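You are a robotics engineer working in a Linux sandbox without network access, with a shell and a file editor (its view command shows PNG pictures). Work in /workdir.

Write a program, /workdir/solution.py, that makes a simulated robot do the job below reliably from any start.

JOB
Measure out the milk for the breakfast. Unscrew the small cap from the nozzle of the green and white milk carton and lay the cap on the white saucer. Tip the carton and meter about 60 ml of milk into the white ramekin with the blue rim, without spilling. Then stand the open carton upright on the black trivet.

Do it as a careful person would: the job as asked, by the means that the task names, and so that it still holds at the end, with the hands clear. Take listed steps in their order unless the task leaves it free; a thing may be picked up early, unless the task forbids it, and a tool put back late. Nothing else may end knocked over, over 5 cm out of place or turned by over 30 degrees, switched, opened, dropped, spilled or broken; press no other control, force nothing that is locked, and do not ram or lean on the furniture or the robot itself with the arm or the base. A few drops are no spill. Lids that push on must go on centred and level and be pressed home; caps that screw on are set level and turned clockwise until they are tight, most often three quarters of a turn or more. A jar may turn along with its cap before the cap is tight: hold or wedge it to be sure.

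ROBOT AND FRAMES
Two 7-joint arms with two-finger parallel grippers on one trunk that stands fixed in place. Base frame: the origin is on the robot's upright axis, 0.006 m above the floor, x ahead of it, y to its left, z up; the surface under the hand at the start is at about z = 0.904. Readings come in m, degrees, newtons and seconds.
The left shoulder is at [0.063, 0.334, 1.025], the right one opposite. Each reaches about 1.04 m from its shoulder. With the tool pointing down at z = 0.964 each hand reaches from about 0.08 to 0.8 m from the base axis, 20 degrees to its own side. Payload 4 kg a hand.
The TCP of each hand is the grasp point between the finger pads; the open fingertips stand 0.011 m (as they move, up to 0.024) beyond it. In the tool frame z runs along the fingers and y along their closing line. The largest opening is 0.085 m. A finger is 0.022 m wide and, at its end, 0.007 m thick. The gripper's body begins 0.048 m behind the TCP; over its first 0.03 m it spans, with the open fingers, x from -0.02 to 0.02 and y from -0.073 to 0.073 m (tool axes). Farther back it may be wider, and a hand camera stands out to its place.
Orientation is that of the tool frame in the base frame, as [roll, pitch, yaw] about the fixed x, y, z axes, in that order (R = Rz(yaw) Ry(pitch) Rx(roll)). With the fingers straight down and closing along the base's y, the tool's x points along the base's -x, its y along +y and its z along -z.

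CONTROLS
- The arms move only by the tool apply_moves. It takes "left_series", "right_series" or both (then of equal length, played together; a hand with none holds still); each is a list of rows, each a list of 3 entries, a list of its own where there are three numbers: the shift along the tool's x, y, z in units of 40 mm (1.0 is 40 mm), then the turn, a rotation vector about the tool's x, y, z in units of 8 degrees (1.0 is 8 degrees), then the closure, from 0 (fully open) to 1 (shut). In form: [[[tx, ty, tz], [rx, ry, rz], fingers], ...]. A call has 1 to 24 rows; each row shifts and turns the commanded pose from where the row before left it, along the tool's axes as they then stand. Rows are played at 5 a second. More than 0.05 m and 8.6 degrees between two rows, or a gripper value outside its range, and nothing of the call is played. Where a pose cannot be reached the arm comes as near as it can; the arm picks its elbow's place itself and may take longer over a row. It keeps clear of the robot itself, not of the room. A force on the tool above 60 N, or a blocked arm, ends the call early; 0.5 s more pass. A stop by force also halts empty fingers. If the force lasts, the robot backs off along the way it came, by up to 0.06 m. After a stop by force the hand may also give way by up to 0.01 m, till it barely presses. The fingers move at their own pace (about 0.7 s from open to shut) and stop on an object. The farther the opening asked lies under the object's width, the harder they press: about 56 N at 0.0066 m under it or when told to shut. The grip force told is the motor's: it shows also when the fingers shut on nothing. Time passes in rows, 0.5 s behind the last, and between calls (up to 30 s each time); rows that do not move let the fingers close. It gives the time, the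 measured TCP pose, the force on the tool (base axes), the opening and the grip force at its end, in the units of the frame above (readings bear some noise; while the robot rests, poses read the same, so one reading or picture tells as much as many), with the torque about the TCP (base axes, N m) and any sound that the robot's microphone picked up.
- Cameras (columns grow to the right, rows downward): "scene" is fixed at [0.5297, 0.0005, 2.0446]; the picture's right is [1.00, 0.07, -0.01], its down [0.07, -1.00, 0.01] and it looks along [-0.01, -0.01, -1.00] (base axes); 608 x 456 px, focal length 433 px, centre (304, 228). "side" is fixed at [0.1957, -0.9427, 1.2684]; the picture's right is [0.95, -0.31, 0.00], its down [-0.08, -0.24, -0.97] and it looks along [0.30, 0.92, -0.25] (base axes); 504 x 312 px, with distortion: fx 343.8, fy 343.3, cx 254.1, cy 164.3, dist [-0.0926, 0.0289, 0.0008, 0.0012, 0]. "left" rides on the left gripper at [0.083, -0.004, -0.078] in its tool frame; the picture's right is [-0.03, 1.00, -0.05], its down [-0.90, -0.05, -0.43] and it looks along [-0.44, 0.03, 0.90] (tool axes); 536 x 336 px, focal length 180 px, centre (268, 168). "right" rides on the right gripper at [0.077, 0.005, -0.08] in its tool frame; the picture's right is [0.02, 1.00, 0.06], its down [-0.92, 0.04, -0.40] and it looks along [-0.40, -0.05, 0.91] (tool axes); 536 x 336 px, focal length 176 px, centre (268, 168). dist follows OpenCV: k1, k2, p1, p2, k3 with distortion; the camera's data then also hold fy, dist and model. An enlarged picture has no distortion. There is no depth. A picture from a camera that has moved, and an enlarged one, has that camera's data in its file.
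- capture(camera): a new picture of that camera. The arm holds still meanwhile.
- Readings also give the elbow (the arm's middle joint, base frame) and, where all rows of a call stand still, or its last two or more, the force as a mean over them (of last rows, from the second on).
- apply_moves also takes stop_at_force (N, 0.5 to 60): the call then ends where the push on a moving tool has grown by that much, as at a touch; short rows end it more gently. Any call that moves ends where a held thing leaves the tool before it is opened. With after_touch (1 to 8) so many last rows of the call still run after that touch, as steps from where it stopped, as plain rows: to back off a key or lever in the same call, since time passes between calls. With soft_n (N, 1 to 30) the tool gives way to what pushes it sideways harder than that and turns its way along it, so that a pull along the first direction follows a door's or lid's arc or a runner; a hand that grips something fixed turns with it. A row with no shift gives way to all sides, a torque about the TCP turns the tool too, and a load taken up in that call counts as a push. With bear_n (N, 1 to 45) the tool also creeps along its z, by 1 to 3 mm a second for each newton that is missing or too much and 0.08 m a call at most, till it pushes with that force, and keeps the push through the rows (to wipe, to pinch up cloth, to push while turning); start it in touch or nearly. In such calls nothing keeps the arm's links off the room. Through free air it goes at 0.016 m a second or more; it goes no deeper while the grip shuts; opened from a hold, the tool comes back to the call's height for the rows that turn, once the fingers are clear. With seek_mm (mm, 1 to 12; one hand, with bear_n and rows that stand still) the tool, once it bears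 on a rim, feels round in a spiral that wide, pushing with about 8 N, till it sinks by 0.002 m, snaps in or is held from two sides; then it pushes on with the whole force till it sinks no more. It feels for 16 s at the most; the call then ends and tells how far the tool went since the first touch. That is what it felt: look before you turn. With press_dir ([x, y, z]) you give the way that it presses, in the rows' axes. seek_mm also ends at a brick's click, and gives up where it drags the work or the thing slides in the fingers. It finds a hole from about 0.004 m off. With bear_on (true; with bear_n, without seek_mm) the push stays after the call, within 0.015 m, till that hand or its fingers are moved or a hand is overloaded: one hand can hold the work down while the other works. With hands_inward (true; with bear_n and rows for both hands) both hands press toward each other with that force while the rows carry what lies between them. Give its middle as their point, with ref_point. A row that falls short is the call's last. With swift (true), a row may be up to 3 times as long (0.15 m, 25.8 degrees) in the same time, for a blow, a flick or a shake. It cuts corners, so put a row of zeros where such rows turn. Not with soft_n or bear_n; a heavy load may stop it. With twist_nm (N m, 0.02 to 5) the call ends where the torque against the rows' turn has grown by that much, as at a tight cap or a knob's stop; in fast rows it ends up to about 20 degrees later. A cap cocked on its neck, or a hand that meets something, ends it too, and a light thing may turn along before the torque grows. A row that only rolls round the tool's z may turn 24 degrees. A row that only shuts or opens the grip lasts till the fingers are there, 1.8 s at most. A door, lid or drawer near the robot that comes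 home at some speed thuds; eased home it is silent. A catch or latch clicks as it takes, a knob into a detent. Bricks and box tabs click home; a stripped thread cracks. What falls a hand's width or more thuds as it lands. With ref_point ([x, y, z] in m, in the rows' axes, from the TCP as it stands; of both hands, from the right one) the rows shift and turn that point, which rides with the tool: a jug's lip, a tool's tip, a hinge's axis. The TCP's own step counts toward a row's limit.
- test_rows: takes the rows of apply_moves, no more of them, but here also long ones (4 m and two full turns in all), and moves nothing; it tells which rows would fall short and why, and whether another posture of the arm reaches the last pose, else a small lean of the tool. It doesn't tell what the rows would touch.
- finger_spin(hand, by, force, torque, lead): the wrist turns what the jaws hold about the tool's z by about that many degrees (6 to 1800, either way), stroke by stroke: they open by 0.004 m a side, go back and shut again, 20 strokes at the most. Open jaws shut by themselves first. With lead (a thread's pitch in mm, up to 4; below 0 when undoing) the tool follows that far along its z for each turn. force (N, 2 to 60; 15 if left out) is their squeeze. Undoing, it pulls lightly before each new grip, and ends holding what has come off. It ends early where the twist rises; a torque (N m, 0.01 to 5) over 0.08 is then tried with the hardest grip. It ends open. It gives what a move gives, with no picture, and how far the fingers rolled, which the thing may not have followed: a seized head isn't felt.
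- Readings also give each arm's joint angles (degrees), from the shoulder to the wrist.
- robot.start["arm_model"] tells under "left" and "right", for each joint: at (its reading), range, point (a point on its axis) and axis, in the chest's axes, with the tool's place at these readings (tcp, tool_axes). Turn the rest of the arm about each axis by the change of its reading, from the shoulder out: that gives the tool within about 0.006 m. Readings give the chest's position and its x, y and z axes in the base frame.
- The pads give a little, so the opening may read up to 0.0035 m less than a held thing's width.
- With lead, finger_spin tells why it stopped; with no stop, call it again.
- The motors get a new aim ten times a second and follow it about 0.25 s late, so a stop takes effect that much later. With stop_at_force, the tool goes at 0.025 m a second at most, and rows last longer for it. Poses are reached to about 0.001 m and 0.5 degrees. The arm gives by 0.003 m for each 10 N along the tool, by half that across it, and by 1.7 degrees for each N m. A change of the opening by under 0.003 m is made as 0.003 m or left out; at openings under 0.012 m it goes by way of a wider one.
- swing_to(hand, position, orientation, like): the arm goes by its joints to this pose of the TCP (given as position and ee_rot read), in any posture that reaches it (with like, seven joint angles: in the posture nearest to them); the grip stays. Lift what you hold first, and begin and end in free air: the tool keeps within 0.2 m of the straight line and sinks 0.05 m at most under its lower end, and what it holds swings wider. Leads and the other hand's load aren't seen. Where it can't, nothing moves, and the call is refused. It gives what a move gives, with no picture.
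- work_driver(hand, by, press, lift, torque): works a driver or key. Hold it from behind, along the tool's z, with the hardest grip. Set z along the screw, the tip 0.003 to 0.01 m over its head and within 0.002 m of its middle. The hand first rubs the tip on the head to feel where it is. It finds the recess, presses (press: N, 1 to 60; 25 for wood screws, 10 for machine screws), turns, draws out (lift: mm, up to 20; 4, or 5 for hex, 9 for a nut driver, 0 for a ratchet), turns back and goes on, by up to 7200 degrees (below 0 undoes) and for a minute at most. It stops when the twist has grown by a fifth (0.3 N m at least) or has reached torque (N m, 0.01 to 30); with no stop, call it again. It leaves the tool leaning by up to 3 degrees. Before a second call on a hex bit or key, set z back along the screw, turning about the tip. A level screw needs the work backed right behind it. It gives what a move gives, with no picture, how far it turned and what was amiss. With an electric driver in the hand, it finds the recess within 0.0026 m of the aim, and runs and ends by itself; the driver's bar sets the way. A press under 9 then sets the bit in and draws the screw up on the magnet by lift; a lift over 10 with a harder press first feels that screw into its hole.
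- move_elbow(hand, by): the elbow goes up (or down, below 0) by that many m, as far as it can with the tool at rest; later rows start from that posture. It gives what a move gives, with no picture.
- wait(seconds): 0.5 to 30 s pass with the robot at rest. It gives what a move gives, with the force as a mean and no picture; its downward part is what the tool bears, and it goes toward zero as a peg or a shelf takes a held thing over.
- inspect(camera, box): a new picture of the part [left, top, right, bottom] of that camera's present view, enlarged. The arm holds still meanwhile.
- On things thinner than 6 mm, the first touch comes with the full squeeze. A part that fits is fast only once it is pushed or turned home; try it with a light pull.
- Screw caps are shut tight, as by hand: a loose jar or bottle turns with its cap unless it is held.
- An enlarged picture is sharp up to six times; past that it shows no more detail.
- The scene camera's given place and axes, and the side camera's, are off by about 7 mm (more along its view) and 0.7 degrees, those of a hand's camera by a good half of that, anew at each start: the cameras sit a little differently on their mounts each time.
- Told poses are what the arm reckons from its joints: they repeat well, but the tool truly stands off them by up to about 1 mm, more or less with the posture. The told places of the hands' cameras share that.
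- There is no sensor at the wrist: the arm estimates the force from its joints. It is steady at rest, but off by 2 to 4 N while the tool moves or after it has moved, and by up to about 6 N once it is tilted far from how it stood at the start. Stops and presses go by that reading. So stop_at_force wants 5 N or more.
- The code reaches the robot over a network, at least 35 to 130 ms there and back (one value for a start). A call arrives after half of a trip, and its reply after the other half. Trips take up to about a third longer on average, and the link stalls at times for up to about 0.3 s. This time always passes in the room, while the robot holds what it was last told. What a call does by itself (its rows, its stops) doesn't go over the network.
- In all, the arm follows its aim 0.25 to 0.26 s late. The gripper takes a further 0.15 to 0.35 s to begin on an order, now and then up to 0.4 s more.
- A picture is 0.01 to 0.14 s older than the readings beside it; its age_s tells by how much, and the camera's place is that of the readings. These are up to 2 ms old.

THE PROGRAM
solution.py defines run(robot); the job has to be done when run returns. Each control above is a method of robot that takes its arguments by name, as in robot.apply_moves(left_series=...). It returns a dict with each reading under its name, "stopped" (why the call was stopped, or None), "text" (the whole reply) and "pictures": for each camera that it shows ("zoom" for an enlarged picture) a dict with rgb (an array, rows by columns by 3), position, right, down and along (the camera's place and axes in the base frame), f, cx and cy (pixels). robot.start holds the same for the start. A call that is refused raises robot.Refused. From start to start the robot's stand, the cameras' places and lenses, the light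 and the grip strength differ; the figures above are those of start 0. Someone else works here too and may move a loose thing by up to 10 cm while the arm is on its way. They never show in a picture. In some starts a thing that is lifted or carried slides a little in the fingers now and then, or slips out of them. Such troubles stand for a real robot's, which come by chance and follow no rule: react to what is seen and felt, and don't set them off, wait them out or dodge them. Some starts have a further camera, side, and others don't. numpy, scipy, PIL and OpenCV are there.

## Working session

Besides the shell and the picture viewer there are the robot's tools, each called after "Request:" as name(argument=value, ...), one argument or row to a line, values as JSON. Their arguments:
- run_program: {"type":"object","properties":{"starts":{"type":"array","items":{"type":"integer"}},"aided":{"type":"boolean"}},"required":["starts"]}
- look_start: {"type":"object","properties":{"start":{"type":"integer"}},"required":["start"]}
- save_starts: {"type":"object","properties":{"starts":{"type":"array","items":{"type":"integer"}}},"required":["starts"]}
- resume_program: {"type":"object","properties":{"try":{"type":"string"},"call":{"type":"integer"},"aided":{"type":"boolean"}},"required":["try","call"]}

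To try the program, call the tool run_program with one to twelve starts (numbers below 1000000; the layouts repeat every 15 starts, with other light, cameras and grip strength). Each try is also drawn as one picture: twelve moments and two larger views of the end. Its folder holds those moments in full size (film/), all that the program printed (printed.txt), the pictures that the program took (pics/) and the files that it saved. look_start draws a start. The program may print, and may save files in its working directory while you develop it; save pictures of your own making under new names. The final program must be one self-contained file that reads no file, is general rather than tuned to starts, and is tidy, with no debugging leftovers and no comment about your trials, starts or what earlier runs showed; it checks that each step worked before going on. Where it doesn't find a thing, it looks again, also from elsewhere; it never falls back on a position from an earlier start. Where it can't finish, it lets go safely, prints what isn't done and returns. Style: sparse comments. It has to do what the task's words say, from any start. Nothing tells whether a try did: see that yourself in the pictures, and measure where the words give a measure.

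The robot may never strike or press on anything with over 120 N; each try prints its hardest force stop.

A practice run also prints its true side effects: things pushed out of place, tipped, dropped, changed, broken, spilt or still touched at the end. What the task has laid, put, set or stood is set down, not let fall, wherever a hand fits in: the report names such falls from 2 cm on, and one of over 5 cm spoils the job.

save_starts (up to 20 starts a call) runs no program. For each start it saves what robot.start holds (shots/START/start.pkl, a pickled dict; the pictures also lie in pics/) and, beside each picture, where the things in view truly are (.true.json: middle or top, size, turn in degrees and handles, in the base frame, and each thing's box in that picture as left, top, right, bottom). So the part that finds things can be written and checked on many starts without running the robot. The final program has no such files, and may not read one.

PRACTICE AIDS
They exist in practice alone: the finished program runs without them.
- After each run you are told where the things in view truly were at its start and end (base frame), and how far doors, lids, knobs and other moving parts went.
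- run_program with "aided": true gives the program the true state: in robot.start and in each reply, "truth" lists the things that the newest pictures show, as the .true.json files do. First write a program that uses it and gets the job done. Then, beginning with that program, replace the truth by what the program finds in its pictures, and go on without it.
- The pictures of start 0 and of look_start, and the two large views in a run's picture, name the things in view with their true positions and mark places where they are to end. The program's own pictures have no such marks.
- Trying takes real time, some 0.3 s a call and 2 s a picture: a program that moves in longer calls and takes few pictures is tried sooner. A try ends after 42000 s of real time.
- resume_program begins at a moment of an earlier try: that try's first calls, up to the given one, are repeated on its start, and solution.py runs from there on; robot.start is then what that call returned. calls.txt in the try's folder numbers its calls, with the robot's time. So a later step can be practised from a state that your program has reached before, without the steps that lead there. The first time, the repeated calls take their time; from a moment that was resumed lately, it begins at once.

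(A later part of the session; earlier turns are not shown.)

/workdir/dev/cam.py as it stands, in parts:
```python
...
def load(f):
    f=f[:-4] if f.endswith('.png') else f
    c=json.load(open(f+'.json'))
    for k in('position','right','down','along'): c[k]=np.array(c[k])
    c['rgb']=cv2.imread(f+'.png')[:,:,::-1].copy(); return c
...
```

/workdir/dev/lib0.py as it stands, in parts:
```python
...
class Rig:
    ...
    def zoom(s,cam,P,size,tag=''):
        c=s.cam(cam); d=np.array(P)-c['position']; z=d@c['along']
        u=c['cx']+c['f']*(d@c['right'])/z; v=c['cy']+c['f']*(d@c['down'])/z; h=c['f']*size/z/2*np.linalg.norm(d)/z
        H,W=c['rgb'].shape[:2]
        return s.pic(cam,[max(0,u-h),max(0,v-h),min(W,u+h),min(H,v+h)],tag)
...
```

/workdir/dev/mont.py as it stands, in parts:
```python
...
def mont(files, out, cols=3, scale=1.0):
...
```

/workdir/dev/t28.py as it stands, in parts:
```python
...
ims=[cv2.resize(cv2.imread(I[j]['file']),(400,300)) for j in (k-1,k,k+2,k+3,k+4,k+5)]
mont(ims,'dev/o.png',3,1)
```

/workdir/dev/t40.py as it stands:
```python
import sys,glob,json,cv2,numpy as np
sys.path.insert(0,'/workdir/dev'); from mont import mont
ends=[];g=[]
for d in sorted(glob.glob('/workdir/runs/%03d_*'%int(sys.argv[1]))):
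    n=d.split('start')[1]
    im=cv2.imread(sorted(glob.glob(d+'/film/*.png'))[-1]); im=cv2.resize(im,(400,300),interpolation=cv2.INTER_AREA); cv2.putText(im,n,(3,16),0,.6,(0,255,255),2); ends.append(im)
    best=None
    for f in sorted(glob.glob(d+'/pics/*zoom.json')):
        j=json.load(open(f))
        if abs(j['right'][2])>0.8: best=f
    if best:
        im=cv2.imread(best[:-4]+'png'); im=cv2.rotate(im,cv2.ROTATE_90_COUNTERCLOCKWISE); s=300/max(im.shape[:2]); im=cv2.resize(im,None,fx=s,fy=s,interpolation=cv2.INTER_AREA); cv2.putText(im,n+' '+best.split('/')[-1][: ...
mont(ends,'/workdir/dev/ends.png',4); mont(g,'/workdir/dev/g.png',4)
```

View /workdir/dev/ends.png

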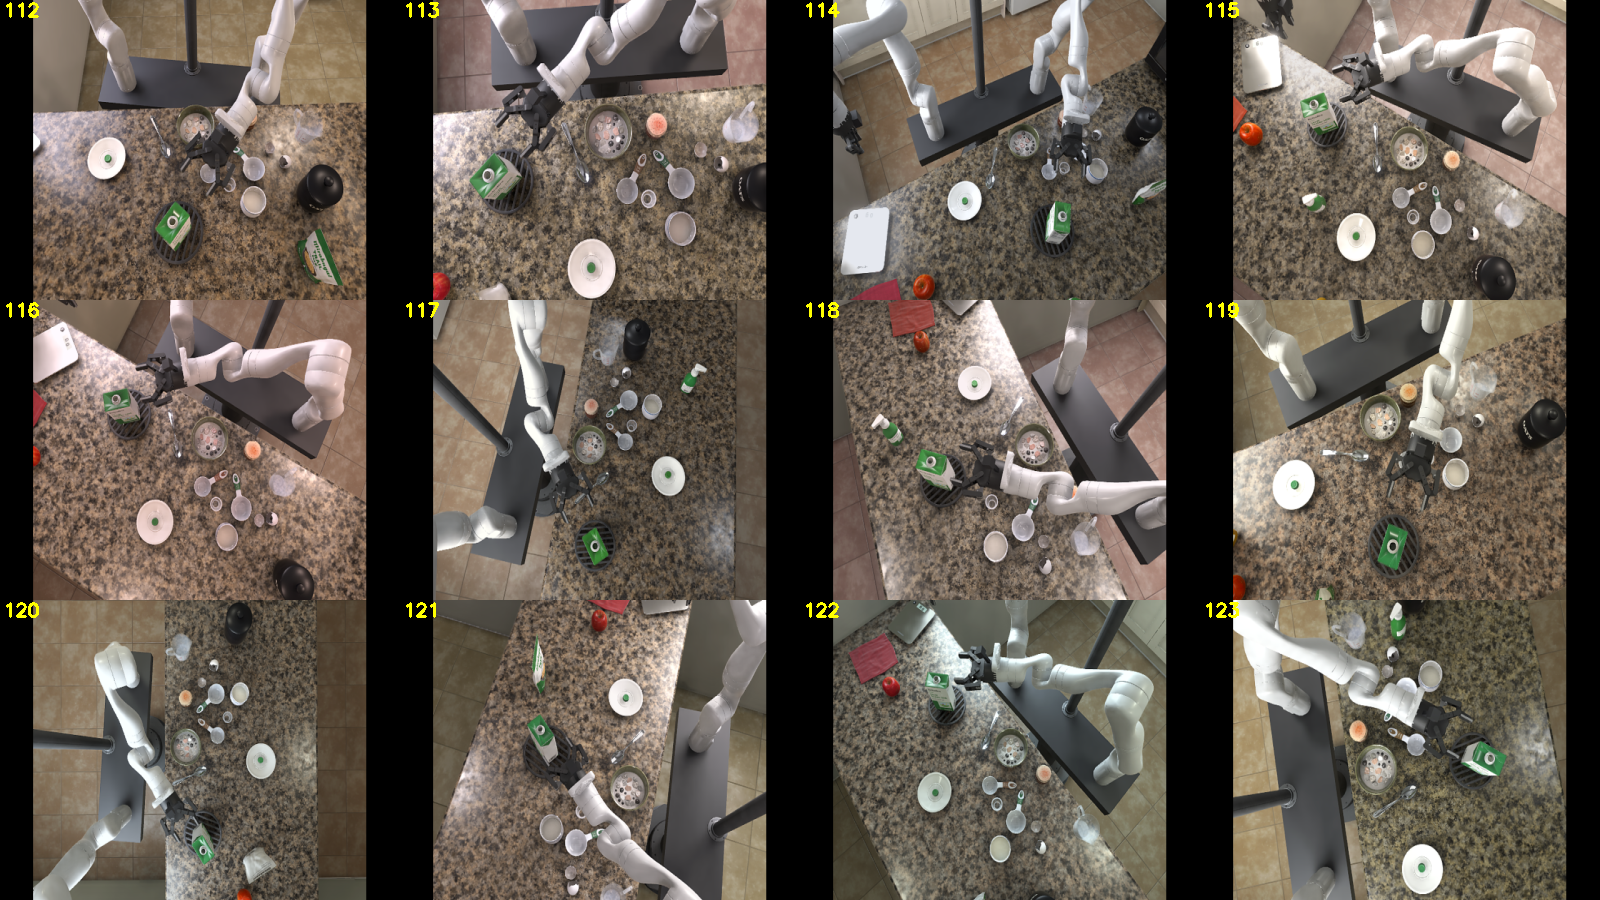

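View /workdir/dev/g.png

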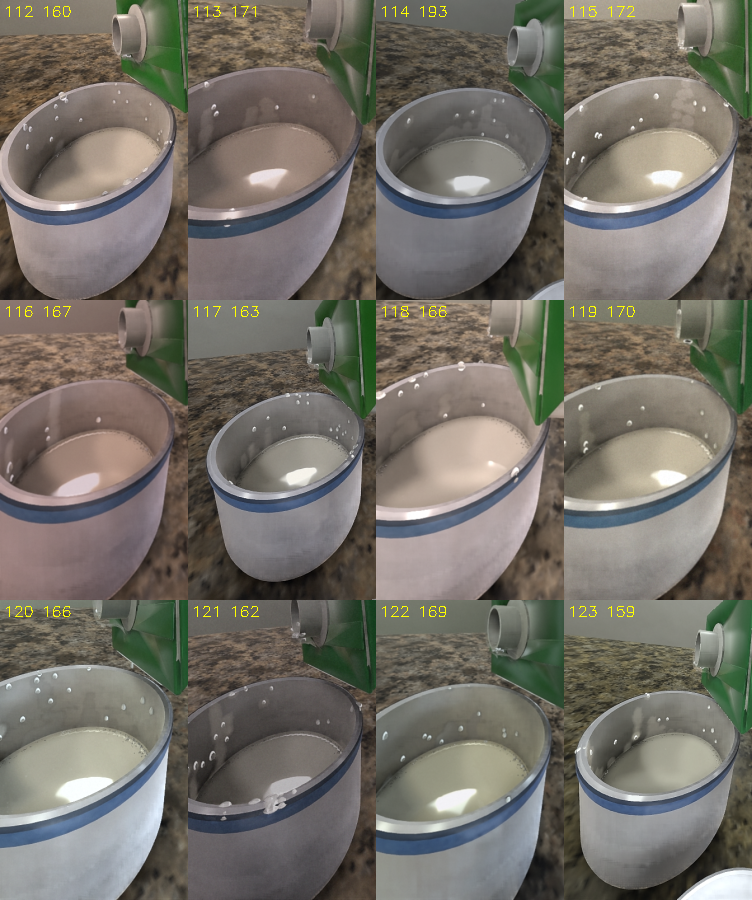

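```bash
cd /workdir && cat dev/z_weigh.py | tail -12; grep -H -i "weigh\|Done" runs/01[678]_*/printed.txt runs/027_*/printed.txt | grep -i -B1 weigh | cut -c1-160 | head -20; grep -H "^weigh\|^WEIGH" runs/*/log.txt | cut -c1-160 | tail
```

```text
    rig.jaws("right", 0.0); rig.jaws("right", 0.0)
    rig.move("right", at_height(grip, z0 + 0.285), axes, stride=0.02)
    s = T["kitchen scale"]; sc = np.array(s["centre"]); log("scale", s)
    sc = sc + 0.02 * heading(s["yaw"] + 180)
    R = turn(UP, bearing(sc - rig.shoulder["right"]) - az); goal = sc + R @ (grip - c)
    rig.move("right", at_height((0.7, -0.35), z0 + 0.285), turn(UP, -az) @ axes, stride=0.025)
    rig.move("right", at_height(goal, z0 + 0.285), R @ axes, stride=0.025)
    rig.move("right", at_height(goal, z0 + 0.09), R @ axes, stride=0.025)
    rig.move("right", at_height(goal, z0 + 0.072), R @ axes, stride=0.002, stop_at_force=6)
    rig.jaws("right", 0.025); rig.move("right", at_height(goal, z0 + 0.2), R @ axes)
    rig.hover(at_height(sc, z0 + 0.22), s["yaw"] - 180); rig.act("wait", seconds=1.5)
    rig.look("right")
runs/027_start43/printed.txt:Done, with about 0 ml of milk in the ramekin.
runs/027_start43/printed.txt:    weigh(job)
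runs/027_start43/printed.txt:  File "solution.py", line 1411, in weigh
runs/027_start44/printed.txt:Done, with about 0 ml of milk in the ramekin.
runs/027_start44/printed.txt:    weigh(job)
runs/027_start44/printed.txt:  File "solution.py", line 1411, in weigh
```

Request:
run_program(
  starts=[124,125,126,40213,73588,150479,268340,391756,517902,648231,770645,903114],
)

```text
start 124: the program ran to its end; ended at 229 s after 175 calls; force stops 0; side effects: none; picture: runs/040_start124/film.png
truly, at the start (base frame, m): shelf stable milk carton middle [0.557, -0.172, 1.007], turned 5.0 degrees; blue-rimmed ramekin middle [0.624, 0.228, 0.944], turned 39.0 degrees; trivet middle [0.492, -0.363, 0.921], turned 13.0 degrees; lid middle [0.557, -0.172, 1.099], turned 5.0 degrees; quarter-cup measure middle [0.496, 0.071, 0.924], turned 149.0 degrees; breakfast bowl middle [0.38, -0.014, 0.946], turned 5.0 degrees; sifter lid middle [0.348, 0.207, 0.963], turned 37.0 degrees; small plastic cup middle [0.587, 0.139, 0.931], turned -37.0 degrees; half-cup measure middle [0.48, 0.193, 0.929], turned -138.0 degrees; cinnamon shaker middle [0.348, 0.207, 0.936], turned 37.0 degrees; spoon middle [0.416, -0.159, 0.921], turned 45.0 degrees; eggshell middle [0.489, 0.31, 0.926], turned 12.0 degrees; glass measuring jug middle [0.348, 0.333, 0.96], turned 9.0 degrees; eggshell middle [0.471, 0.345, 0.935], turned 5.0 degrees; saucer middle [0.732, -0.042, 0.923], turned 3.0 degrees
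truly, at the end (base frame, m): shelf stable milk carton middle [0.493, -0.363, 1.024], turned -50.0 degrees; blue-rimmed ramekin middle [0.624, 0.228, 0.944], turned 39.0 degrees; trivet middle [0.492, -0.363, 0.921], turned 13.0 degrees; spoon middle [0.416, -0.159, 0.921], turned 45.0 degrees; breakfast bowl middle [0.38, -0.014, 0.946], turned 5.0 degrees; kitchen scale middle [0.503, -0.836, 0.922], turned -83.0 degrees; quarter-cup measure middle [0.496, 0.071, 0.924], turned 149.0 degrees
truly, parts that move: pantry cupboard drawer slides from 0 (shut) to 445 (open) mm: 0 at the start, 0 to 0 on the way, 0 at the end; cane syrup bottle flip lid turns from 0 (shut) to 150 (open) degrees: -0 at the start, -0 to -0 on the way, -0 at the end; kitchen scale tare button slides from 0 (shut) to 2 (open) mm: -0 at the start, -0 to -0 on the way, -0 at the end
Done, with about 62 ml of milk in the ramekin.

start 125: the program ran to its end; ended at 208 s after 171 calls; force stops 0; side effects: none; picture: runs/040_start125/film.png
truly, at the start (base frame, m): shelf stable milk carton middle [0.569, -0.214, 1.002], turned -1.0 degrees; blue-rimmed ramekin middle [0.667, 0.188, 0.94], turned 29.0 degrees; trivet middle [0.753, -0.11, 0.917], turned -12.0 degrees; sifter lid middle [0.373, 0.218, 0.958], turned 35.0 degrees; lid middle [0.569, -0.214, 1.094], turned -1.0 degrees; cinnamon shaker middle [0.373, 0.218, 0.932], turned 35.0 degrees; spoon middle [0.41, -0.205, 0.917], turned 44.0 degrees; breakfast bowl middle [0.412, -0.036, 0.942], turned -1.0 degrees; eggshell middle [0.468, 0.258, 0.921], turned 18.0 degrees; half-cup measure middle [0.536, 0.157, 0.925], turned -145.0 degrees; quarter-cup measure middle [0.537, 0.034, 0.92], turned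 143.0 degrees; glass measuring jug middle [0.379, 0.362, 0.956], turned 44.0 degrees; small plastic cup middle [0.607, 0.078, 0.927], turned -13.0 degrees; eggshell middle [0.545, 0.309, 0.931], turned -3.0 degrees; saucer middle [0.493, -0.407, 0.918], turned -3.0 degrees
truly, at the end (base frame, m): shelf stable milk carton middle [0.752, -0.111, 1.02], turned -40.0 degrees; blue-rimmed ramekin middle [0.667, 0.188, 0.94], turned 29.0 degrees; trivet middle [0.753, -0.11, 0.917], turned -12.0 degrees; quarter-cup measure middle [0.537, 0.034, 0.92], turned 143.0 degrees; small plastic cup middle [0.607, 0.078, 0.927], turned -13.0 degrees; cane syrup bottle flip lid middle [0.583, -0.594, 1.072], turned to -0.0 degrees (shut 0.0, open 150.0); half-cup measure middle [0.536, 0.157, 0.925], turned -145.0 degrees; breakfast bowl middle [0.412, -0.036, 0.942], turned -1.0 degrees; cane syrup bottle middle [0.582, -0.594, 0.988], turned 130.0 degrees; dish soap pump middle [0.795, 0.306, 1.067], slid to -0.0 (shut 0.0, open 0.013); spoon middle [0.41, -0.205, 0.917], turned 44.0 degrees; lid middle [0.492, -0.406, 0.92], turned -37.0 degrees; saucer middle [0.493, -0.407, 0.918], turned -3.0 degrees; bag of trail mix middle [0.872, -0.338, 1.003], turned 84.0 degrees; dish soap middle [0.788, 0.313, 0.977], turned 136.0 degrees; kitchen scale middle [0.421, -0.885, 0.917], turned -59.0 degrees
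truly, parts that move: dish soap pump slides from 0 (shut) to 13 (open) mm: -0 at the start, -0 to -0 on the way, -0 at the end; cane syrup bottle flip lid turns from 0 (shut) to 150 (open) degrees: -0 at the start, -0 to -0 on the way, -0 at the end
Done, with about 62 ml of milk in the ramekin.

start 126: the program ran to its end; ended at 204 s after 165 calls; force stops 0; side effects: none; picture: runs/040_start126/film.png
truly, at the start (base frame, m): shelf stable milk carton middle [0.535, -0.166, 1.002], turned 5.0 degrees; blue-rimmed ramekin middle [0.586, 0.25, 0.94], turned 42.0 degrees; trivet middle [0.716, -0.057, 0.917], turned 23.0 degrees; lid middle [0.535, -0.166, 1.094], turned 5.0 degrees; sifter lid middle [0.33, 0.226, 0.958], turned -18.0 degrees; breakfast bowl middle [0.36, -0.007, 0.942], turned 5.0 degrees; quarter-cup measure middle [0.477, 0.076, 0.92], turned 149.0 degrees; cinnamon shaker middle [0.33, 0.226, 0.932], turned -18.0 degrees; half-cup measure middle [0.462, 0.199, 0.925], turned -139.0 degrees; spoon middle [0.388, -0.136, 0.917], turned 23.0 degrees; small plastic cup middle [0.542, 0.149, 0.927], turned -37.0 degrees; eggshell middle [0.37, 0.308, 0.922], turned -38.0 degrees; saucer middle [0.481, -0.327, 0.918], turned 10.0 degrees; glass measuring jug middle [0.284, 0.401, 0.956], turned -16.0 degrees; eggshell middle [0.503, 0.353, 0.93], turned 3.0 degrees; dish soap pump middle [0.658, -0.414, 1.067], slid to -0.0 (shut 0.0, open 0.013)
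truly, at the end (base frame, m): shelf stable milk carton middle [0.715, -0.056, 1.02], turned -39.0 degrees; blue-rimmed ramekin middle [0.586, 0.25, 0.94], turned 42.0 degrees; trivet middle [0.716, -0.057, 0.917], turned 23.0 degrees; quarter-cup measure middle [0.477, 0.076, 0.92], turned 149.0 degrees; small plastic cup middle [0.542, 0.149, 0.927], turned -37.0 degrees; half-cup measure middle [0.462, 0.199, 0.925], turned -139.0 degrees; breakfast bowl middle [0.36, -0.007, 0.942], turned 5.0 degrees; spoon middle [0.388, -0.136, 0.917], turned 23.0 degrees; cane syrup bottle flip lid middle [0.887, -0.242, 1.071], turned to -0.0 degrees (shut 0.0, open 150.0); cane syrup bottle middle [0.887, -0.243, 0.988], turned -179.0 degrees; kitchen scale middle [0.448, -0.842, 0.917], turned -65.0 degrees; sifter lid middle [0.33, 0.226, 0.958], turned -18.0 degrees; eggshell middle [0.503, 0.353, 0.93], turned 3.0 degrees; cinnamon shaker middle [0.33, 0.226, 0.932], turned -18.0 degrees; dish soap pump middle [0.658, -0.414, 1.067], slid to -0.0 (shut 0.0, open 0.013); lid middle [0.48, -0.328, 0.92], turned -30.0 degrees
truly, parts that move: dish soap pump slides from 0 (shut) to 13 (open) mm: -0 at the start, -0 to -0 on the way, -0 at the end; cane syrup bottle flip lid turns from 0 (shut) to 150 (open) degrees: -0 at the start, -0 to -0 on the way, -0 at the end
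Done, with about 66 ml of milk in the ramekin.

start 40213: the program ran to its end; ended at 196 s after 177 calls; force stops 0; side effects: none; picture: runs/040_start40213/film.png
truly, at the start (base frame, m): shelf stable milk carton middle [0.553, -0.284, 1.011], turned -6.0 degrees; blue-rimmed ramekin middle [0.698, 0.108, 0.948], turned 30.0 degrees; trivet middle [0.776, -0.18, 0.926], turned 11.0 degrees; sifter lid middle [0.378, 0.112, 0.967], turned 13.0 degrees; cinnamon shaker middle [0.378, 0.112, 0.94], turned 13.0 degrees; half-cup measure middle [0.551, 0.088, 0.933], turned -150.0 degrees; breakfast bowl middle [0.411, -0.094, 0.95], turned -6.0 degrees; quarter-cup measure middle [0.542, -0.035, 0.928], turned 138.0 degrees; glass measuring jug middle [0.41, 0.238, 0.964], turned 24.0 degrees; eggshell middle [0.538, 0.18, 0.93], turned 15.0 degrees; small plastic cup middle [0.646, -0.017, 0.935], turned 34.0 degrees; lid middle [0.553, -0.284, 1.103], turned -6.0 degrees; eggshell middle [0.572, 0.239, 0.938], turned -8.0 degrees; kitchen scale middle [0.333, -0.881, 0.926], turned -74.0 degrees; spoon middle [0.416, -0.253, 0.925], turned 29.0 degrees; saucer middle [0.496, -0.448, 0.927], turned -8.0 degrees
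truly, at the end (base frame, m): shelf stable milk carton middle [0.776, -0.181, 1.028], turned -44.0 degrees; blue-rimmed ramekin middle [0.698, 0.108, 0.948], turned 30.0 degrees; trivet middle [0.776, -0.18, 0.926], turned 11.0 degrees; small plastic cup middle [0.646, -0.017, 0.935], turned 34.0 degrees; quarter-cup measure middle [0.542, -0.035, 0.928], turned 138.0 degrees; half-cup measure middle [0.551, 0.088, 0.933], turned -150.0 degrees; breakfast bowl middle [0.411, -0.094, 0.95], turned -6.0 degrees; dish soap pump middle [0.893, -0.412, 1.075], slid to -0.0 (shut 0.0, open 0.013); spoon middle [0.416, -0.253, 0.925], turned 29.0 degrees; lid middle [0.495, -0.448, 0.929], turned -44.0 degrees; saucer middle [0.496, -0.449, 0.927], turned -8.0 degrees; eggshell middle [0.538, 0.18, 0.93], turned 15.0 degrees; kitchen scale middle [0.333, -0.881, 0.926], turned -74.0 degrees; dish soap middle [0.884, -0.416, 0.985], turned -158.0 degrees; sifter lid middle [0.378, 0.112, 0.967], turned 13.0 degrees; eggshell middle [0.572, 0.239, 0.938], turned -8.0 degrees
truly, parts that move: dish soap pump slides from 0 (shut) to 13 (open) mm: -0 at the start, -0 to -0 on the way, -0 at the end
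Done, with about 60 ml of milk in the ramekin.

start 73588: the program ran to its end; ended at 242 s after 176 calls; force stops 0; side effects: none; picture: runs/040_start73588/film.png
truly, at the start (base frame, m): shelf stable milk carton middle [0.553, -0.284, 1.011], turned -6.0 degrees; blue-rimmed ramekin middle [0.698, 0.108, 0.948], turned 30.0 degrees; trivet middle [0.776, -0.18, 0.926], turned 11.0 degrees; lid middle [0.553, -0.284, 1.103], turned -6.0 degrees; sifter lid middle [0.378, 0.112, 0.967], turned 13.0 degrees; breakfast bowl middle [0.411, -0.094, 0.95], turned -6.0 degrees; cinnamon shaker middle [0.378, 0.112, 0.94], turned 13.0 degrees; spoon middle [0.416, -0.253, 0.925], turned 29.0 degrees; quarter-cup measure middle [0.542, -0.034, 0.928], turned 138.0 degrees; glass measuring jug middle [0.41, 0.238, 0.964], turned 24.0 degrees; half-cup measure middle [0.551, 0.089, 0.933], turned -150.0 degrees; saucer middle [0.496, -0.448, 0.927], turned -8.0 degrees; eggshell middle [0.538, 0.18, 0.93], turned 15.0 degrees; small plastic cup middle [0.646, -0.017, 0.935], turned 34.0 degrees; eggshell middle [0.572, 0.239, 0.938], turned -7.0 degrees
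truly, at the end (base frame, m): shelf stable milk carton middle [0.778, -0.178, 1.028], turned -44.0 degrees; blue-rimmed ramekin middle [0.698, 0.108, 0.948], turned 30.0 degrees; trivet middle [0.776, -0.18, 0.926], turned 11.0 degrees; small plastic cup middle [0.646, -0.017, 0.935], turned 34.0 degrees; quarter-cup measure middle [0.542, -0.034, 0.928], turned 138.0 degrees; half-cup measure middle [0.551, 0.089, 0.933], turned -150.0 degrees; breakfast bowl middle [0.411, -0.094, 0.95], turned -6.0 degrees; dish soap pump middle [0.893, -0.412, 1.075], slid to -0.0 (shut 0.0, open 0.013); lid middle [0.496, -0.45, 0.929], turned 132.0 degrees; saucer middle [0.497, -0.448, 0.927], turned -8.0 degrees; spoon middle [0.416, -0.253, 0.925], turned 29.0 degrees; kitchen scale middle [0.333, -0.881, 0.926], turned -74.0 degrees; eggshell middle [0.538, 0.18, 0.93], turned 15.0 degrees; dish soap middle [0.884, -0.416, 0.985], turned -158.0 degrees; sifter lid middle [0.378, 0.112, 0.967], turned 13.0 degrees; eggshell middle [0.572, 0.239, 0.938], turned -7.0 degrees
truly, parts that move: dish soap pump slides from 0 (shut) to 13 (open) mm: -0 at the start, -0 to -0 on the way, -0 at the end
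Done, with about 60 ml of milk in the ramekin.

start 150479: the program ran to its end; ended at 233 s after 178 calls; force stops 0; side effects: none; picture: runs/040_start150479/film.png
truly, at the start (base frame, m): shelf stable milk carton middle [0.545, -0.292, 0.997], turned -6.0 degrees; blue-rimmed ramekin middle [0.679, 0.06, 0.934], turned 22.0 degrees; trivet middle [0.76, -0.228, 0.912], turned 8.0 degrees; sifter lid middle [0.372, 0.032, 0.953], turned -8.0 degrees; lid middle [0.545, -0.292, 1.089], turned -6.0 degrees; cinnamon shaker middle [0.372, 0.032, 0.926], turned -8.0 degrees; breakfast bowl middle [0.405, -0.101, 0.936], turned -6.0 degrees; quarter-cup measure middle [0.535, -0.042, 0.914], turned 138.0 degrees; half-cup measure middle [0.545, 0.081, 0.919], turned -150.0 degrees; small plastic cup middle [0.589, -0.003, 0.921], turned 0.0 degrees; eggshell middle [0.503, 0.189, 0.916], turned 15.0 degrees; spoon middle [0.431, -0.27, 0.911], turned 57.0 degrees; eggshell middle [0.567, 0.231, 0.923], turned -8.0 degrees; glass measuring jug middle [0.464, 0.291, 0.95], turned 3.0 degrees; saucer middle [0.44, -0.466, 0.913], turned -19.0 degrees
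truly, at the end (base frame, m): shelf stable milk carton middle [0.759, -0.226, 1.015], turned -47.0 degrees; blue-rimmed ramekin middle [0.679, 0.06, 0.934], turned 22.0 degrees; trivet middle [0.76, -0.228, 0.912], turned 8.0 degrees; cane syrup bottle flip lid middle [0.488, -0.731, 1.073], turned to -0.0 degrees (shut 0.0, open 150.0); quarter-cup measure middle [0.535, -0.042, 0.914], turned 138.0 degrees; small plastic cup middle [0.589, -0.003, 0.921], turned 0.0 degrees; cane syrup bottle middle [0.488, -0.73, 0.986], turned -52.0 degrees; half-cup measure middle [0.545, 0.081, 0.919], turned -150.0 degrees; lid middle [0.439, -0.466, 0.915], turned 138.0 degrees; saucer middle [0.44, -0.466, 0.913], turned -19.0 degrees; spoon middle [0.431, -0.27, 0.911], turned 57.0 degrees; breakfast bowl middle [0.405, -0.101, 0.936], turned -6.0 degrees; sifter lid middle [0.372, 0.032, 0.953], turned -8.0 degrees; bag of trail mix middle [0.805, -0.497, 0.998], turned 143.0 degrees; cinnamon shaker middle [0.372, 0.032, 0.926], turned -8.0 degrees; kitchen scale middle [0.338, -0.932, 0.912], turned -146.0 degrees
truly, parts that move: cane syrup bottle flip lid turns from 0 (shut) to 150 (open) degrees: -0 at the start, -0 to -0 on the way, -0 at the end
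Done, with about 59 ml of milk in the ramekin.

start 268340: the program ran to its end; ended at 209 s after 171 calls; force stops 0; side effects: none; picture: runs/040_start268340/film.png
truly, at the start (base frame, m): shelf stable milk carton middle [0.569, -0.214, 1.002], turned -1.0 degrees; blue-rimmed ramekin middle [0.667, 0.188, 0.94], turned 29.0 degrees; trivet middle [0.753, -0.11, 0.917], turned -12.0 degrees; lid middle [0.569, -0.214, 1.094], turned -1.0 degrees; breakfast bowl middle [0.412, -0.036, 0.942], turned -1.0 degrees; sifter lid middle [0.373, 0.218, 0.958], turned 35.0 degrees; spoon middle [0.41, -0.205, 0.917], turned 44.0 degrees; cinnamon shaker middle [0.373, 0.218, 0.932], turned 35.0 degrees; quarter-cup measure middle [0.537, 0.034, 0.92], turned 143.0 degrees; half-cup measure middle [0.536, 0.157, 0.925], turned -145.0 degrees; eggshell middle [0.468, 0.258, 0.921], turned 18.0 degrees; small plastic cup middle [0.607, 0.078, 0.927], turned -13.0 degrees; saucer middle [0.493, -0.407, 0.918], turned -3.0 degrees; glass measuring jug middle [0.379, 0.362, 0.956], turned 44.0 degrees; eggshell middle [0.545, 0.309, 0.931], turned -3.0 degrees
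truly, at the end (base frame, m): shelf stable milk carton middle [0.752, -0.111, 1.02], turned -41.0 degrees; blue-rimmed ramekin middle [0.667, 0.188, 0.94], turned 29.0 degrees; trivet middle [0.753, -0.11, 0.917], turned -12.0 degrees; quarter-cup measure middle [0.537, 0.034, 0.92], turned 143.0 degrees; small plastic cup middle [0.607, 0.078, 0.927], turned -13.0 degrees; cane syrup bottle flip lid middle [0.583, -0.594, 1.072], turned to -0.0 degrees (shut 0.0, open 150.0); half-cup measure middle [0.536, 0.157, 0.925], turned -145.0 degrees; breakfast bowl middle [0.412, -0.036, 0.942], turned -1.0 degrees; cane syrup bottle middle [0.582, -0.594, 0.988], turned 130.0 degrees; dish soap pump middle [0.795, 0.306, 1.067], slid to -0.0 (shut 0.0, open 0.013); spoon middle [0.41, -0.205, 0.917], turned 44.0 degrees; lid middle [0.493, -0.407, 0.92], turned -37.0 degrees; saucer middle [0.494, -0.407, 0.918], turned -3.0 degrees; bag of trail mix middle [0.872, -0.338, 1.003], turned 84.0 degrees; dish soap middle [0.788, 0.313, 0.977], turned 136.0 degrees; kitchen scale middle [0.421, -0.885, 0.917], turned -59.0 degrees
truly, parts that move: dish soap pump slides from 0 (shut) to 13 (open) mm: -0 at the start, -0 to -0 on the way, -0 at the end; cane syrup bottle flip lid turns from 0 (shut) to 150 (open) degrees: -0 at the start, -0 to -0 on the way, -0 at the end
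Done, with about 60 ml of milk in the ramekin.

start 391756: the program ran to its end; ended at 228 s after 169 calls; force stops 0; side effects: none; picture: runs/040_start391756/film.png
truly, at the start (base frame, m): shelf stable milk carton middle [0.509, -0.207, 0.999], turned -5.0 degrees; blue-rimmed ramekin middle [0.631, 0.162, 0.936], turned 3.0 degrees; trivet middle [0.717, -0.096, 0.913], turned -23.0 degrees; sifter lid middle [0.372, 0.162, 0.955], turned 49.0 degrees; breakfast bowl middle [0.364, -0.02, 0.939], turned -5.0 degrees; cinnamon shaker middle [0.372, 0.162, 0.928], turned 49.0 degrees; quarter-cup measure middle [0.493, 0.042, 0.917], turned 139.0 degrees; lid middle [0.509, -0.207, 1.091], turned -5.0 degrees; small plastic cup middle [0.531, 0.084, 0.923], turned -5.0 degrees; half-cup measure middle [0.499, 0.166, 0.921], turned -148.0 degrees; glass measuring jug middle [0.36, 0.318, 0.952], turned 38.0 degrees; spoon middle [0.389, -0.182, 0.913], turned 52.0 degrees; kitchen scale middle [0.326, -0.849, 0.914], turned -71.0 degrees; eggshell middle [0.533, 0.277, 0.918], turned 39.0 degrees; eggshell middle [0.517, 0.317, 0.926], turned -6.0 degrees; saucer middle [0.429, -0.361, 0.915], turned -3.0 degrees
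truly, at the end (base frame, m): shelf stable milk carton middle [0.718, -0.096, 1.016], turned -41.0 degrees; blue-rimmed ramekin middle [0.631, 0.162, 0.936], turned 3.0 degrees; trivet middle [0.717, -0.096, 0.913], turned -23.0 degrees; quarter-cup measure middle [0.493, 0.042, 0.917], turned 139.0 degrees; small plastic cup middle [0.531, 0.084, 0.923], turned -5.0 degrees; half-cup measure middle [0.499, 0.166, 0.921], turned -148.0 degrees; breakfast bowl middle [0.364, -0.02, 0.939], turned -5.0 degrees; spoon middle [0.389, -0.182, 0.913], turned 52.0 degrees; kitchen scale middle [0.326, -0.849, 0.914], turned -71.0 degrees; sifter lid middle [0.372, 0.162, 0.955], turned 49.0 degrees; lid middle [0.43, -0.361, 0.917], turned -40.0 degrees; eggshell middle [0.533, 0.277, 0.918], turned 39.0 degrees; saucer middle [0.429, -0.361, 0.915], turned -3.0 degrees; cinnamon shaker middle [0.372, 0.162, 0.928], turned 49.0 degrees; apple middle [0.602, -0.654, 0.937], turned 69.0 degrees; eggshell middle [0.517, 0.317, 0.926], turned -6.0 degrees
Done, with about 60 ml of milk in the ramekin.

start 517902: the program ran to its end; ended at 210 s after 176 calls; force stops 0; side effects: none; picture: runs/040_start517902/film.png
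truly, at the start (base frame, m): shelf stable milk carton middle [0.577, -0.145, 1.002], turned 1.0 degrees; blue-rimmed ramekin middle [0.666, 0.24, 0.939], turned 37.0 degrees; trivet middle [0.502, -0.317, 0.916], turned 15.0 degrees; sifter lid middle [0.388, 0.184, 0.957], turned 0.0 degrees; lid middle [0.577, -0.145, 1.094], turned 1.0 degrees; breakfast bowl middle [0.411, 0.026, 0.941], turned 1.0 degrees; cinnamon shaker middle [0.388, 0.184, 0.931], turned 0.0 degrees; quarter-cup measure middle [0.533, 0.101, 0.919], turned 145.0 degrees; spoon middle [0.449, -0.122, 0.916], turned 47.0 degrees; small plastic cup middle [0.586, 0.146, 0.926], turned -24.0 degrees; half-cup measure middle [0.525, 0.225, 0.924], turned -142.0 degrees; eggshell middle [0.473, 0.325, 0.921], turned 10.0 degrees; eggshell middle [0.527, 0.377, 0.929], turned 0.0 degrees
truly, at the end (base frame, m): shelf stable milk carton middle [0.503, -0.316, 1.018], turned -50.0 degrees; blue-rimmed ramekin middle [0.666, 0.24, 0.939], turned 37.0 degrees; trivet middle [0.502, -0.317, 0.916], turned 15.0 degrees; spoon middle [0.449, -0.122, 0.916], turned 47.0 degrees; breakfast bowl middle [0.411, 0.026, 0.941], turned 1.0 degrees; kitchen scale middle [0.444, -0.756, 0.917], turned -91.0 degrees; quarter-cup measure middle [0.533, 0.101, 0.919], turned 145.0 degrees
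truly, parts that move: dish soap pump slides from 0 (shut) to 13 (open) mm: -0 at the start, -0 to -0 on the way, -0 at the end; kitchen scale tare button slides from 0 (shut) to 2 (open) mm: -0 at the start, -0 to -0 on the way, -0 at the end
Done, with about 59 ml of milk in the ramekin.

start 648231: the program ran to its end; ended at 256 s after 220 calls; force stops 0; side effects: none; picture: runs/040_start648231/film.png
truly, at the start (base frame, m): shelf stable milk carton middle [0.535, -0.166, 1.002], turned 5.0 degrees; blue-rimmed ramekin middle [0.586, 0.25, 0.94], turned 42.0 degrees; trivet middle [0.716, -0.057, 0.917], turned 23.0 degrees; sifter lid middle [0.33, 0.226, 0.958], turned -18.0 degrees; cinnamon shaker middle [0.33, 0.226, 0.932], turned -18.0 degrees; breakfast bowl middle [0.36, -0.007, 0.942], turned 5.0 degrees; half-cup measure middle [0.462, 0.199, 0.925], turned -139.0 degrees; quarter-cup measure middle [0.477, 0.076, 0.92], turned 149.0 degrees; eggshell middle [0.37, 0.308, 0.922], turned -38.0 degrees; small plastic cup middle [0.542, 0.149, 0.927], turned -37.0 degrees; glass measuring jug middle [0.284, 0.401, 0.956], turned -16.0 degrees; lid middle [0.535, -0.166, 1.094], turned 5.0 degrees; eggshell middle [0.503, 0.353, 0.93], turned 3.0 degrees; spoon middle [0.388, -0.136, 0.917], turned 23.0 degrees; kitchen scale middle [0.448, -0.842, 0.917], turned -65.0 degrees; canister lid middle [0.475, 0.514, 1.043], turned 3.0 degrees
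truly, at the end (base frame, m): shelf stable milk carton middle [0.719, -0.056, 1.02], turned -39.0 degrees; blue-rimmed ramekin middle [0.586, 0.25, 0.94], turned 42.0 degrees; trivet middle [0.716, -0.057, 0.917], turned 23.0 degrees; quarter-cup measure middle [0.477, 0.076, 0.92], turned 149.0 degrees; small plastic cup middle [0.542, 0.149, 0.927], turned -37.0 degrees; half-cup measure middle [0.462, 0.199, 0.925], turned -139.0 degrees; breakfast bowl middle [0.36, -0.007, 0.942], turned 5.0 degrees; cane syrup bottle flip lid middle [0.887, -0.242, 1.071], turned to -0.0 degrees (shut 0.0, open 150.0); spoon middle [0.388, -0.136, 0.917], turned 23.0 degrees; cane syrup bottle middle [0.887, -0.243, 0.988], turned -179.0 degrees; kitchen scale middle [0.448, -0.842, 0.917], turned -65.0 degrees; sifter lid middle [0.33, 0.226, 0.958], turned -18.0 degrees; dish soap pump middle [0.658, -0.414, 1.067], slid to -0.0 (shut 0.0, open 0.013); lid middle [0.479, -0.328, 0.92], turned -28.0 degrees; eggshell middle [0.503, 0.353, 0.93], turned 3.0 degrees; cinnamon shaker middle [0.33, 0.226, 0.932], turned -18.0 degrees
truly, parts that move: dish soap pump slides from 0 (shut) to 13 (open) mm: -0 at the start, -0 to -0 on the way, -0 at the end; cane syrup bottle flip lid turns from 0 (shut) to 150 (open) degrees: -0 at the start, -0 to -0 on the way, -0 at the end
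Done, with about 60 ml of milk in the ramekin.

start 770645: the program ran to its end; ended at 243 s after 165 calls; force stops 0; side effects: none; picture: runs/040_start770645/film.png
truly, at the start (base frame, m): shelf stable milk carton middle [0.569, -0.214, 1.002], turned -1.0 degrees; blue-rimmed ramekin middle [0.667, 0.188, 0.94], turned 29.0 degrees; trivet middle [0.753, -0.11, 0.917], turned -12.0 degrees; lid middle [0.569, -0.214, 1.094], turned -1.0 degrees; breakfast bowl middle [0.412, -0.036, 0.942], turned -1.0 degrees; sifter lid middle [0.373, 0.218, 0.958], turned 35.0 degrees; spoon middle [0.41, -0.205, 0.917], turned 44.0 degrees; cinnamon shaker middle [0.373, 0.218, 0.932], turned 35.0 degrees; quarter-cup measure middle [0.537, 0.034, 0.92], turned 143.0 degrees; half-cup measure middle [0.536, 0.157, 0.925], turned -145.0 degrees; eggshell middle [0.468, 0.258, 0.921], turned 18.0 degrees; small plastic cup middle [0.607, 0.078, 0.927], turned -13.0 degrees; saucer middle [0.493, -0.407, 0.918], turned -3.0 degrees; glass measuring jug middle [0.379, 0.362, 0.956], turned 44.0 degrees; eggshell middle [0.545, 0.309, 0.931], turned -3.0 degrees
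truly, at the end (base frame, m): shelf stable milk carton middle [0.752, -0.107, 1.02], turned -40.0 degrees; blue-rimmed ramekin middle [0.667, 0.188, 0.94], turned 29.0 degrees; trivet middle [0.753, -0.11, 0.917], turned -12.0 degrees; small plastic cup middle [0.607, 0.078, 0.927], turned -13.0 degrees; quarter-cup measure middle [0.537, 0.034, 0.92], turned 143.0 degrees; cane syrup bottle flip lid middle [0.583, -0.594, 1.072], turned to -0.0 degrees (shut 0.0, open 150.0); half-cup measure middle [0.536, 0.157, 0.925], turned -145.0 degrees; breakfast bowl middle [0.412, -0.036, 0.942], turned -1.0 degrees; dish soap pump middle [0.795, 0.306, 1.067], slid to -0.0 (shut 0.0, open 0.013); cane syrup bottle middle [0.582, -0.594, 0.988], turned 130.0 degrees; spoon middle [0.41, -0.205, 0.917], turned 44.0 degrees; lid middle [0.493, -0.407, 0.92], turned 143.0 degrees; saucer middle [0.493, -0.407, 0.918], turned -3.0 degrees; bag of trail mix middle [0.872, -0.338, 1.003], turned 84.0 degrees; dish soap middle [0.788, 0.313, 0.977], turned 136.0 degrees; kitchen scale middle [0.421, -0.885, 0.917], turned -59.0 degrees
truly, parts that move: cane syrup bottle flip lid turns from 0 (shut) to 150 (open) degrees: -0 at the start, -0 to -0 on the way, -0 at the end; dish soap pump slides from 0 (shut) to 13 (open) mm: -0 at the start, -0 to -0 on the way, -0 at the end
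Done, with about 60 ml of milk in the ramekin.

start 903114: the program ran to its end; ended at 240 s after 173 calls; force stops 0; side effects: none; picture: runs/040_start903114/film.png
truly, at the start (base frame, m): shelf stable milk carton middle [0.579, -0.14, 1.001], turned 2.0 degrees; blue-rimmed ramekin middle [0.657, 0.276, 0.938], turned 6.0 degrees; trivet middle [0.762, -0.014, 0.917], turned -8.0 degrees; lid middle [0.579, -0.14, 1.093], turned 2.0 degrees; sifter lid middle [0.389, 0.275, 0.957], turned -26.0 degrees; cinnamon shaker middle [0.389, 0.275, 0.93], turned -26.0 degrees; spoon middle [0.431, -0.142, 0.915], turned -35.0 degrees; breakfast bowl middle [0.411, 0.027, 0.941], turned 2.0 degrees; half-cup measure middle [0.521, 0.228, 0.923], turned -141.0 degrees; quarter-cup measure middle [0.531, 0.105, 0.919], turned 147.0 degrees; eggshell middle [0.482, 0.329, 0.92], turned -1.0 degrees; saucer middle [0.506, -0.31, 0.917], turned 12.0 degrees; small plastic cup middle [0.583, 0.152, 0.925], turned -15.0 degrees; glass measuring jug middle [0.375, 0.429, 0.954], turned -15.0 degrees; eggshell middle [0.52, 0.38, 0.928], turned 1.0 degrees
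truly, at the end (base frame, m): shelf stable milk carton middle [0.761, -0.016, 1.02], turned -35.0 degrees; blue-rimmed ramekin middle [0.657, 0.276, 0.938], turned 6.0 degrees; trivet middle [0.762, -0.014, 0.917], turned -8.0 degrees; quarter-cup measure middle [0.531, 0.105, 0.919], turned 147.0 degrees; small plastic cup middle [0.583, 0.152, 0.925], turned -15.0 degrees; kitchen scale tare button middle [0.366, -0.752, 0.926], slid to -0.0 (shut 0.0, open 0.002); half-cup measure middle [0.521, 0.228, 0.923], turned -141.0 degrees; breakfast bowl middle [0.411, 0.027, 0.941], turned 2.0 degrees; kitchen scale middle [0.466, -0.731, 0.916], turned -111.0 degrees; dish soap pump middle [1.014, -0.06, 1.066], slid to -0.0 (shut 0.0, open 0.013); spoon middle [0.431, -0.142, 0.915], turned -35.0 degrees; cane syrup bottle flip lid middle [0.964, -0.209, 1.074], turned to -0.0 degrees (shut 0.0, open 150.0); dish soap middle [1.007, -0.067, 0.976], turned -136.0 degrees; sifter lid middle [0.389, 0.275, 0.957], turned -26.0 degrees; eggshell middle [0.482, 0.329, 0.92], turned -1.0 degrees; cane syrup bottle middle [0.964, -0.209, 0.988], turned 34.0 degrees
truly, parts that move: cane syrup bottle flip lid turns from 0 (shut) to 150 (open) degrees: -0 at the start, -0 to -0 on the way, -0 at the end; dish soap pump slides from 0 (shut) to 13 (open) mm: -0 at the start, -0 to -0 on the way, -0 at the end; kitchen scale tare button slides from 0 (shut) to 2 (open) mm: -0 at the start, -0 to -0 on the way, -0 at the end
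Done, with about 60 ml of milk in the ramekin.
```

```bash
cd /workdir && python3 dev/t40.py 40 && python3 - <<'EOF'
import sys,glob,json,cv2,numpy as np
sys.path.insert(0,'/workdir/dev'); from mont import mont
g=[]
for f in sorted(glob.glob('runs/040_start126/pics/*zoom.json')):
    j=json.load(open(f))
    if abs(j['right'][2])>0.8:
        im=cv2.imread(f[:-4]+'png'); print(f[-13:-10],im.shape,j['f'],round(np.degrees(np.arctan2(abs(j['right'][2]),-j['right'][1])),1),end=' | ')
        g.append((f,im,j['f']))
fs=g[-1][2]; g=[x for x in g if abs(x[1].shape[0]/x[1].shape[1]-g[-1][1].shape[0]/g[-1][1].shape[1])<0.06 and x[2]!=g[-2][2]][-6:]
o=[]
for f,im,_ in g:
    im=cv2.rotate(im,cv2.ROTATE_90_COUNTERCLOCKWISE); s=420/max(im.shape[:2]); im=cv2.resize(im,None,fx=s,fy=s,interpolation=cv2.INTER_AREA); cv2.putText(im,f[-13:-10],(3,16),0,.5,(0,255,255),1); o.append(im[:330])
mont(o,'dev/o.png',6)
im=cv2.imread('dev/ends.png'); cv2.imwrite('dev/ends.png',cv2.resize(im,None,fx=.8,fy=.8,interpolation=cv2.INTER_AREA))
im=cv2.imread('runs/040_start648231/film.png'); cv2.imwrite('dev/f.png',im[:600])
EOF
```

```text
100 (336, 536, 3) 461.9 67.9 | 101 (336, 536, 3) 238.7 67.9 | 103 (336, 536, 3) 430.4 71.6 | 104 (336, 536, 3) 238.7 71.5 | 106 (336, 536, 3) 403.0 74.1 | 108 (336, 536, 3) 238.7 74.1 | 110 (336, 536, 3) 383.9 77.0 | 111 (336, 536, 3) 238.7 77.0 | 113 (336, 536, 3) 368.9 79.2 | 114 (336, 536, 3) 238.7 79.2 | 116 (336, 536, 3) 352.9 81.1 | 117 (336, 536, 3) 238.7 81.1 | 120 (336, 536, 3) 342.3 82.9 | 121 (336, 536, 3) 238.7 82.9 | 123 (336, 536, 3) 326.5 84.8 | 124 (336, 536, 3) 238.7 84.8 | 126 (336, 536, 3) 319.2 86.1 | 127 (336, 536, 3) 238.7 86.1 | 129 (336, 536, 3) 324.7 88.2 | 130 (336, 536, 3) 238.7 88.2 | 133 (336, 536, 3) 322.8 89.6 | 134 (336, 536, 3) 238.7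 89.6 | 136 (336, 536, 3) 332.3 91.7 | 137 (336, 536, 3) 238.7 91.7 | 139 (336, 536, 3) 330.3 93.0 | 141 (336, 536, 3) 238.7 89.8 | 142 (336, 536, 3) 326.5 89.8 | 146 (336, 536, 3) 238.7 89.8 | 147 (336, 536, 3) 328.4 89.8 | 151 (336, 536, 3) 238.7 90.7 | 152 (336, 536, 3) 330.3 90.7 | 155 (336, 536, 3) 238.7 91.2 | 156 (336, 536, 3) 326.5 91.2 | 160 (336, 536, 3) 238.7 92.0 | 161 (336, 536, 3) 332.3 92.0 | 164 (336, 536, 3) 238.7 92.1 | 165 (336, 536, 3) 328.4 92.1 | 
```

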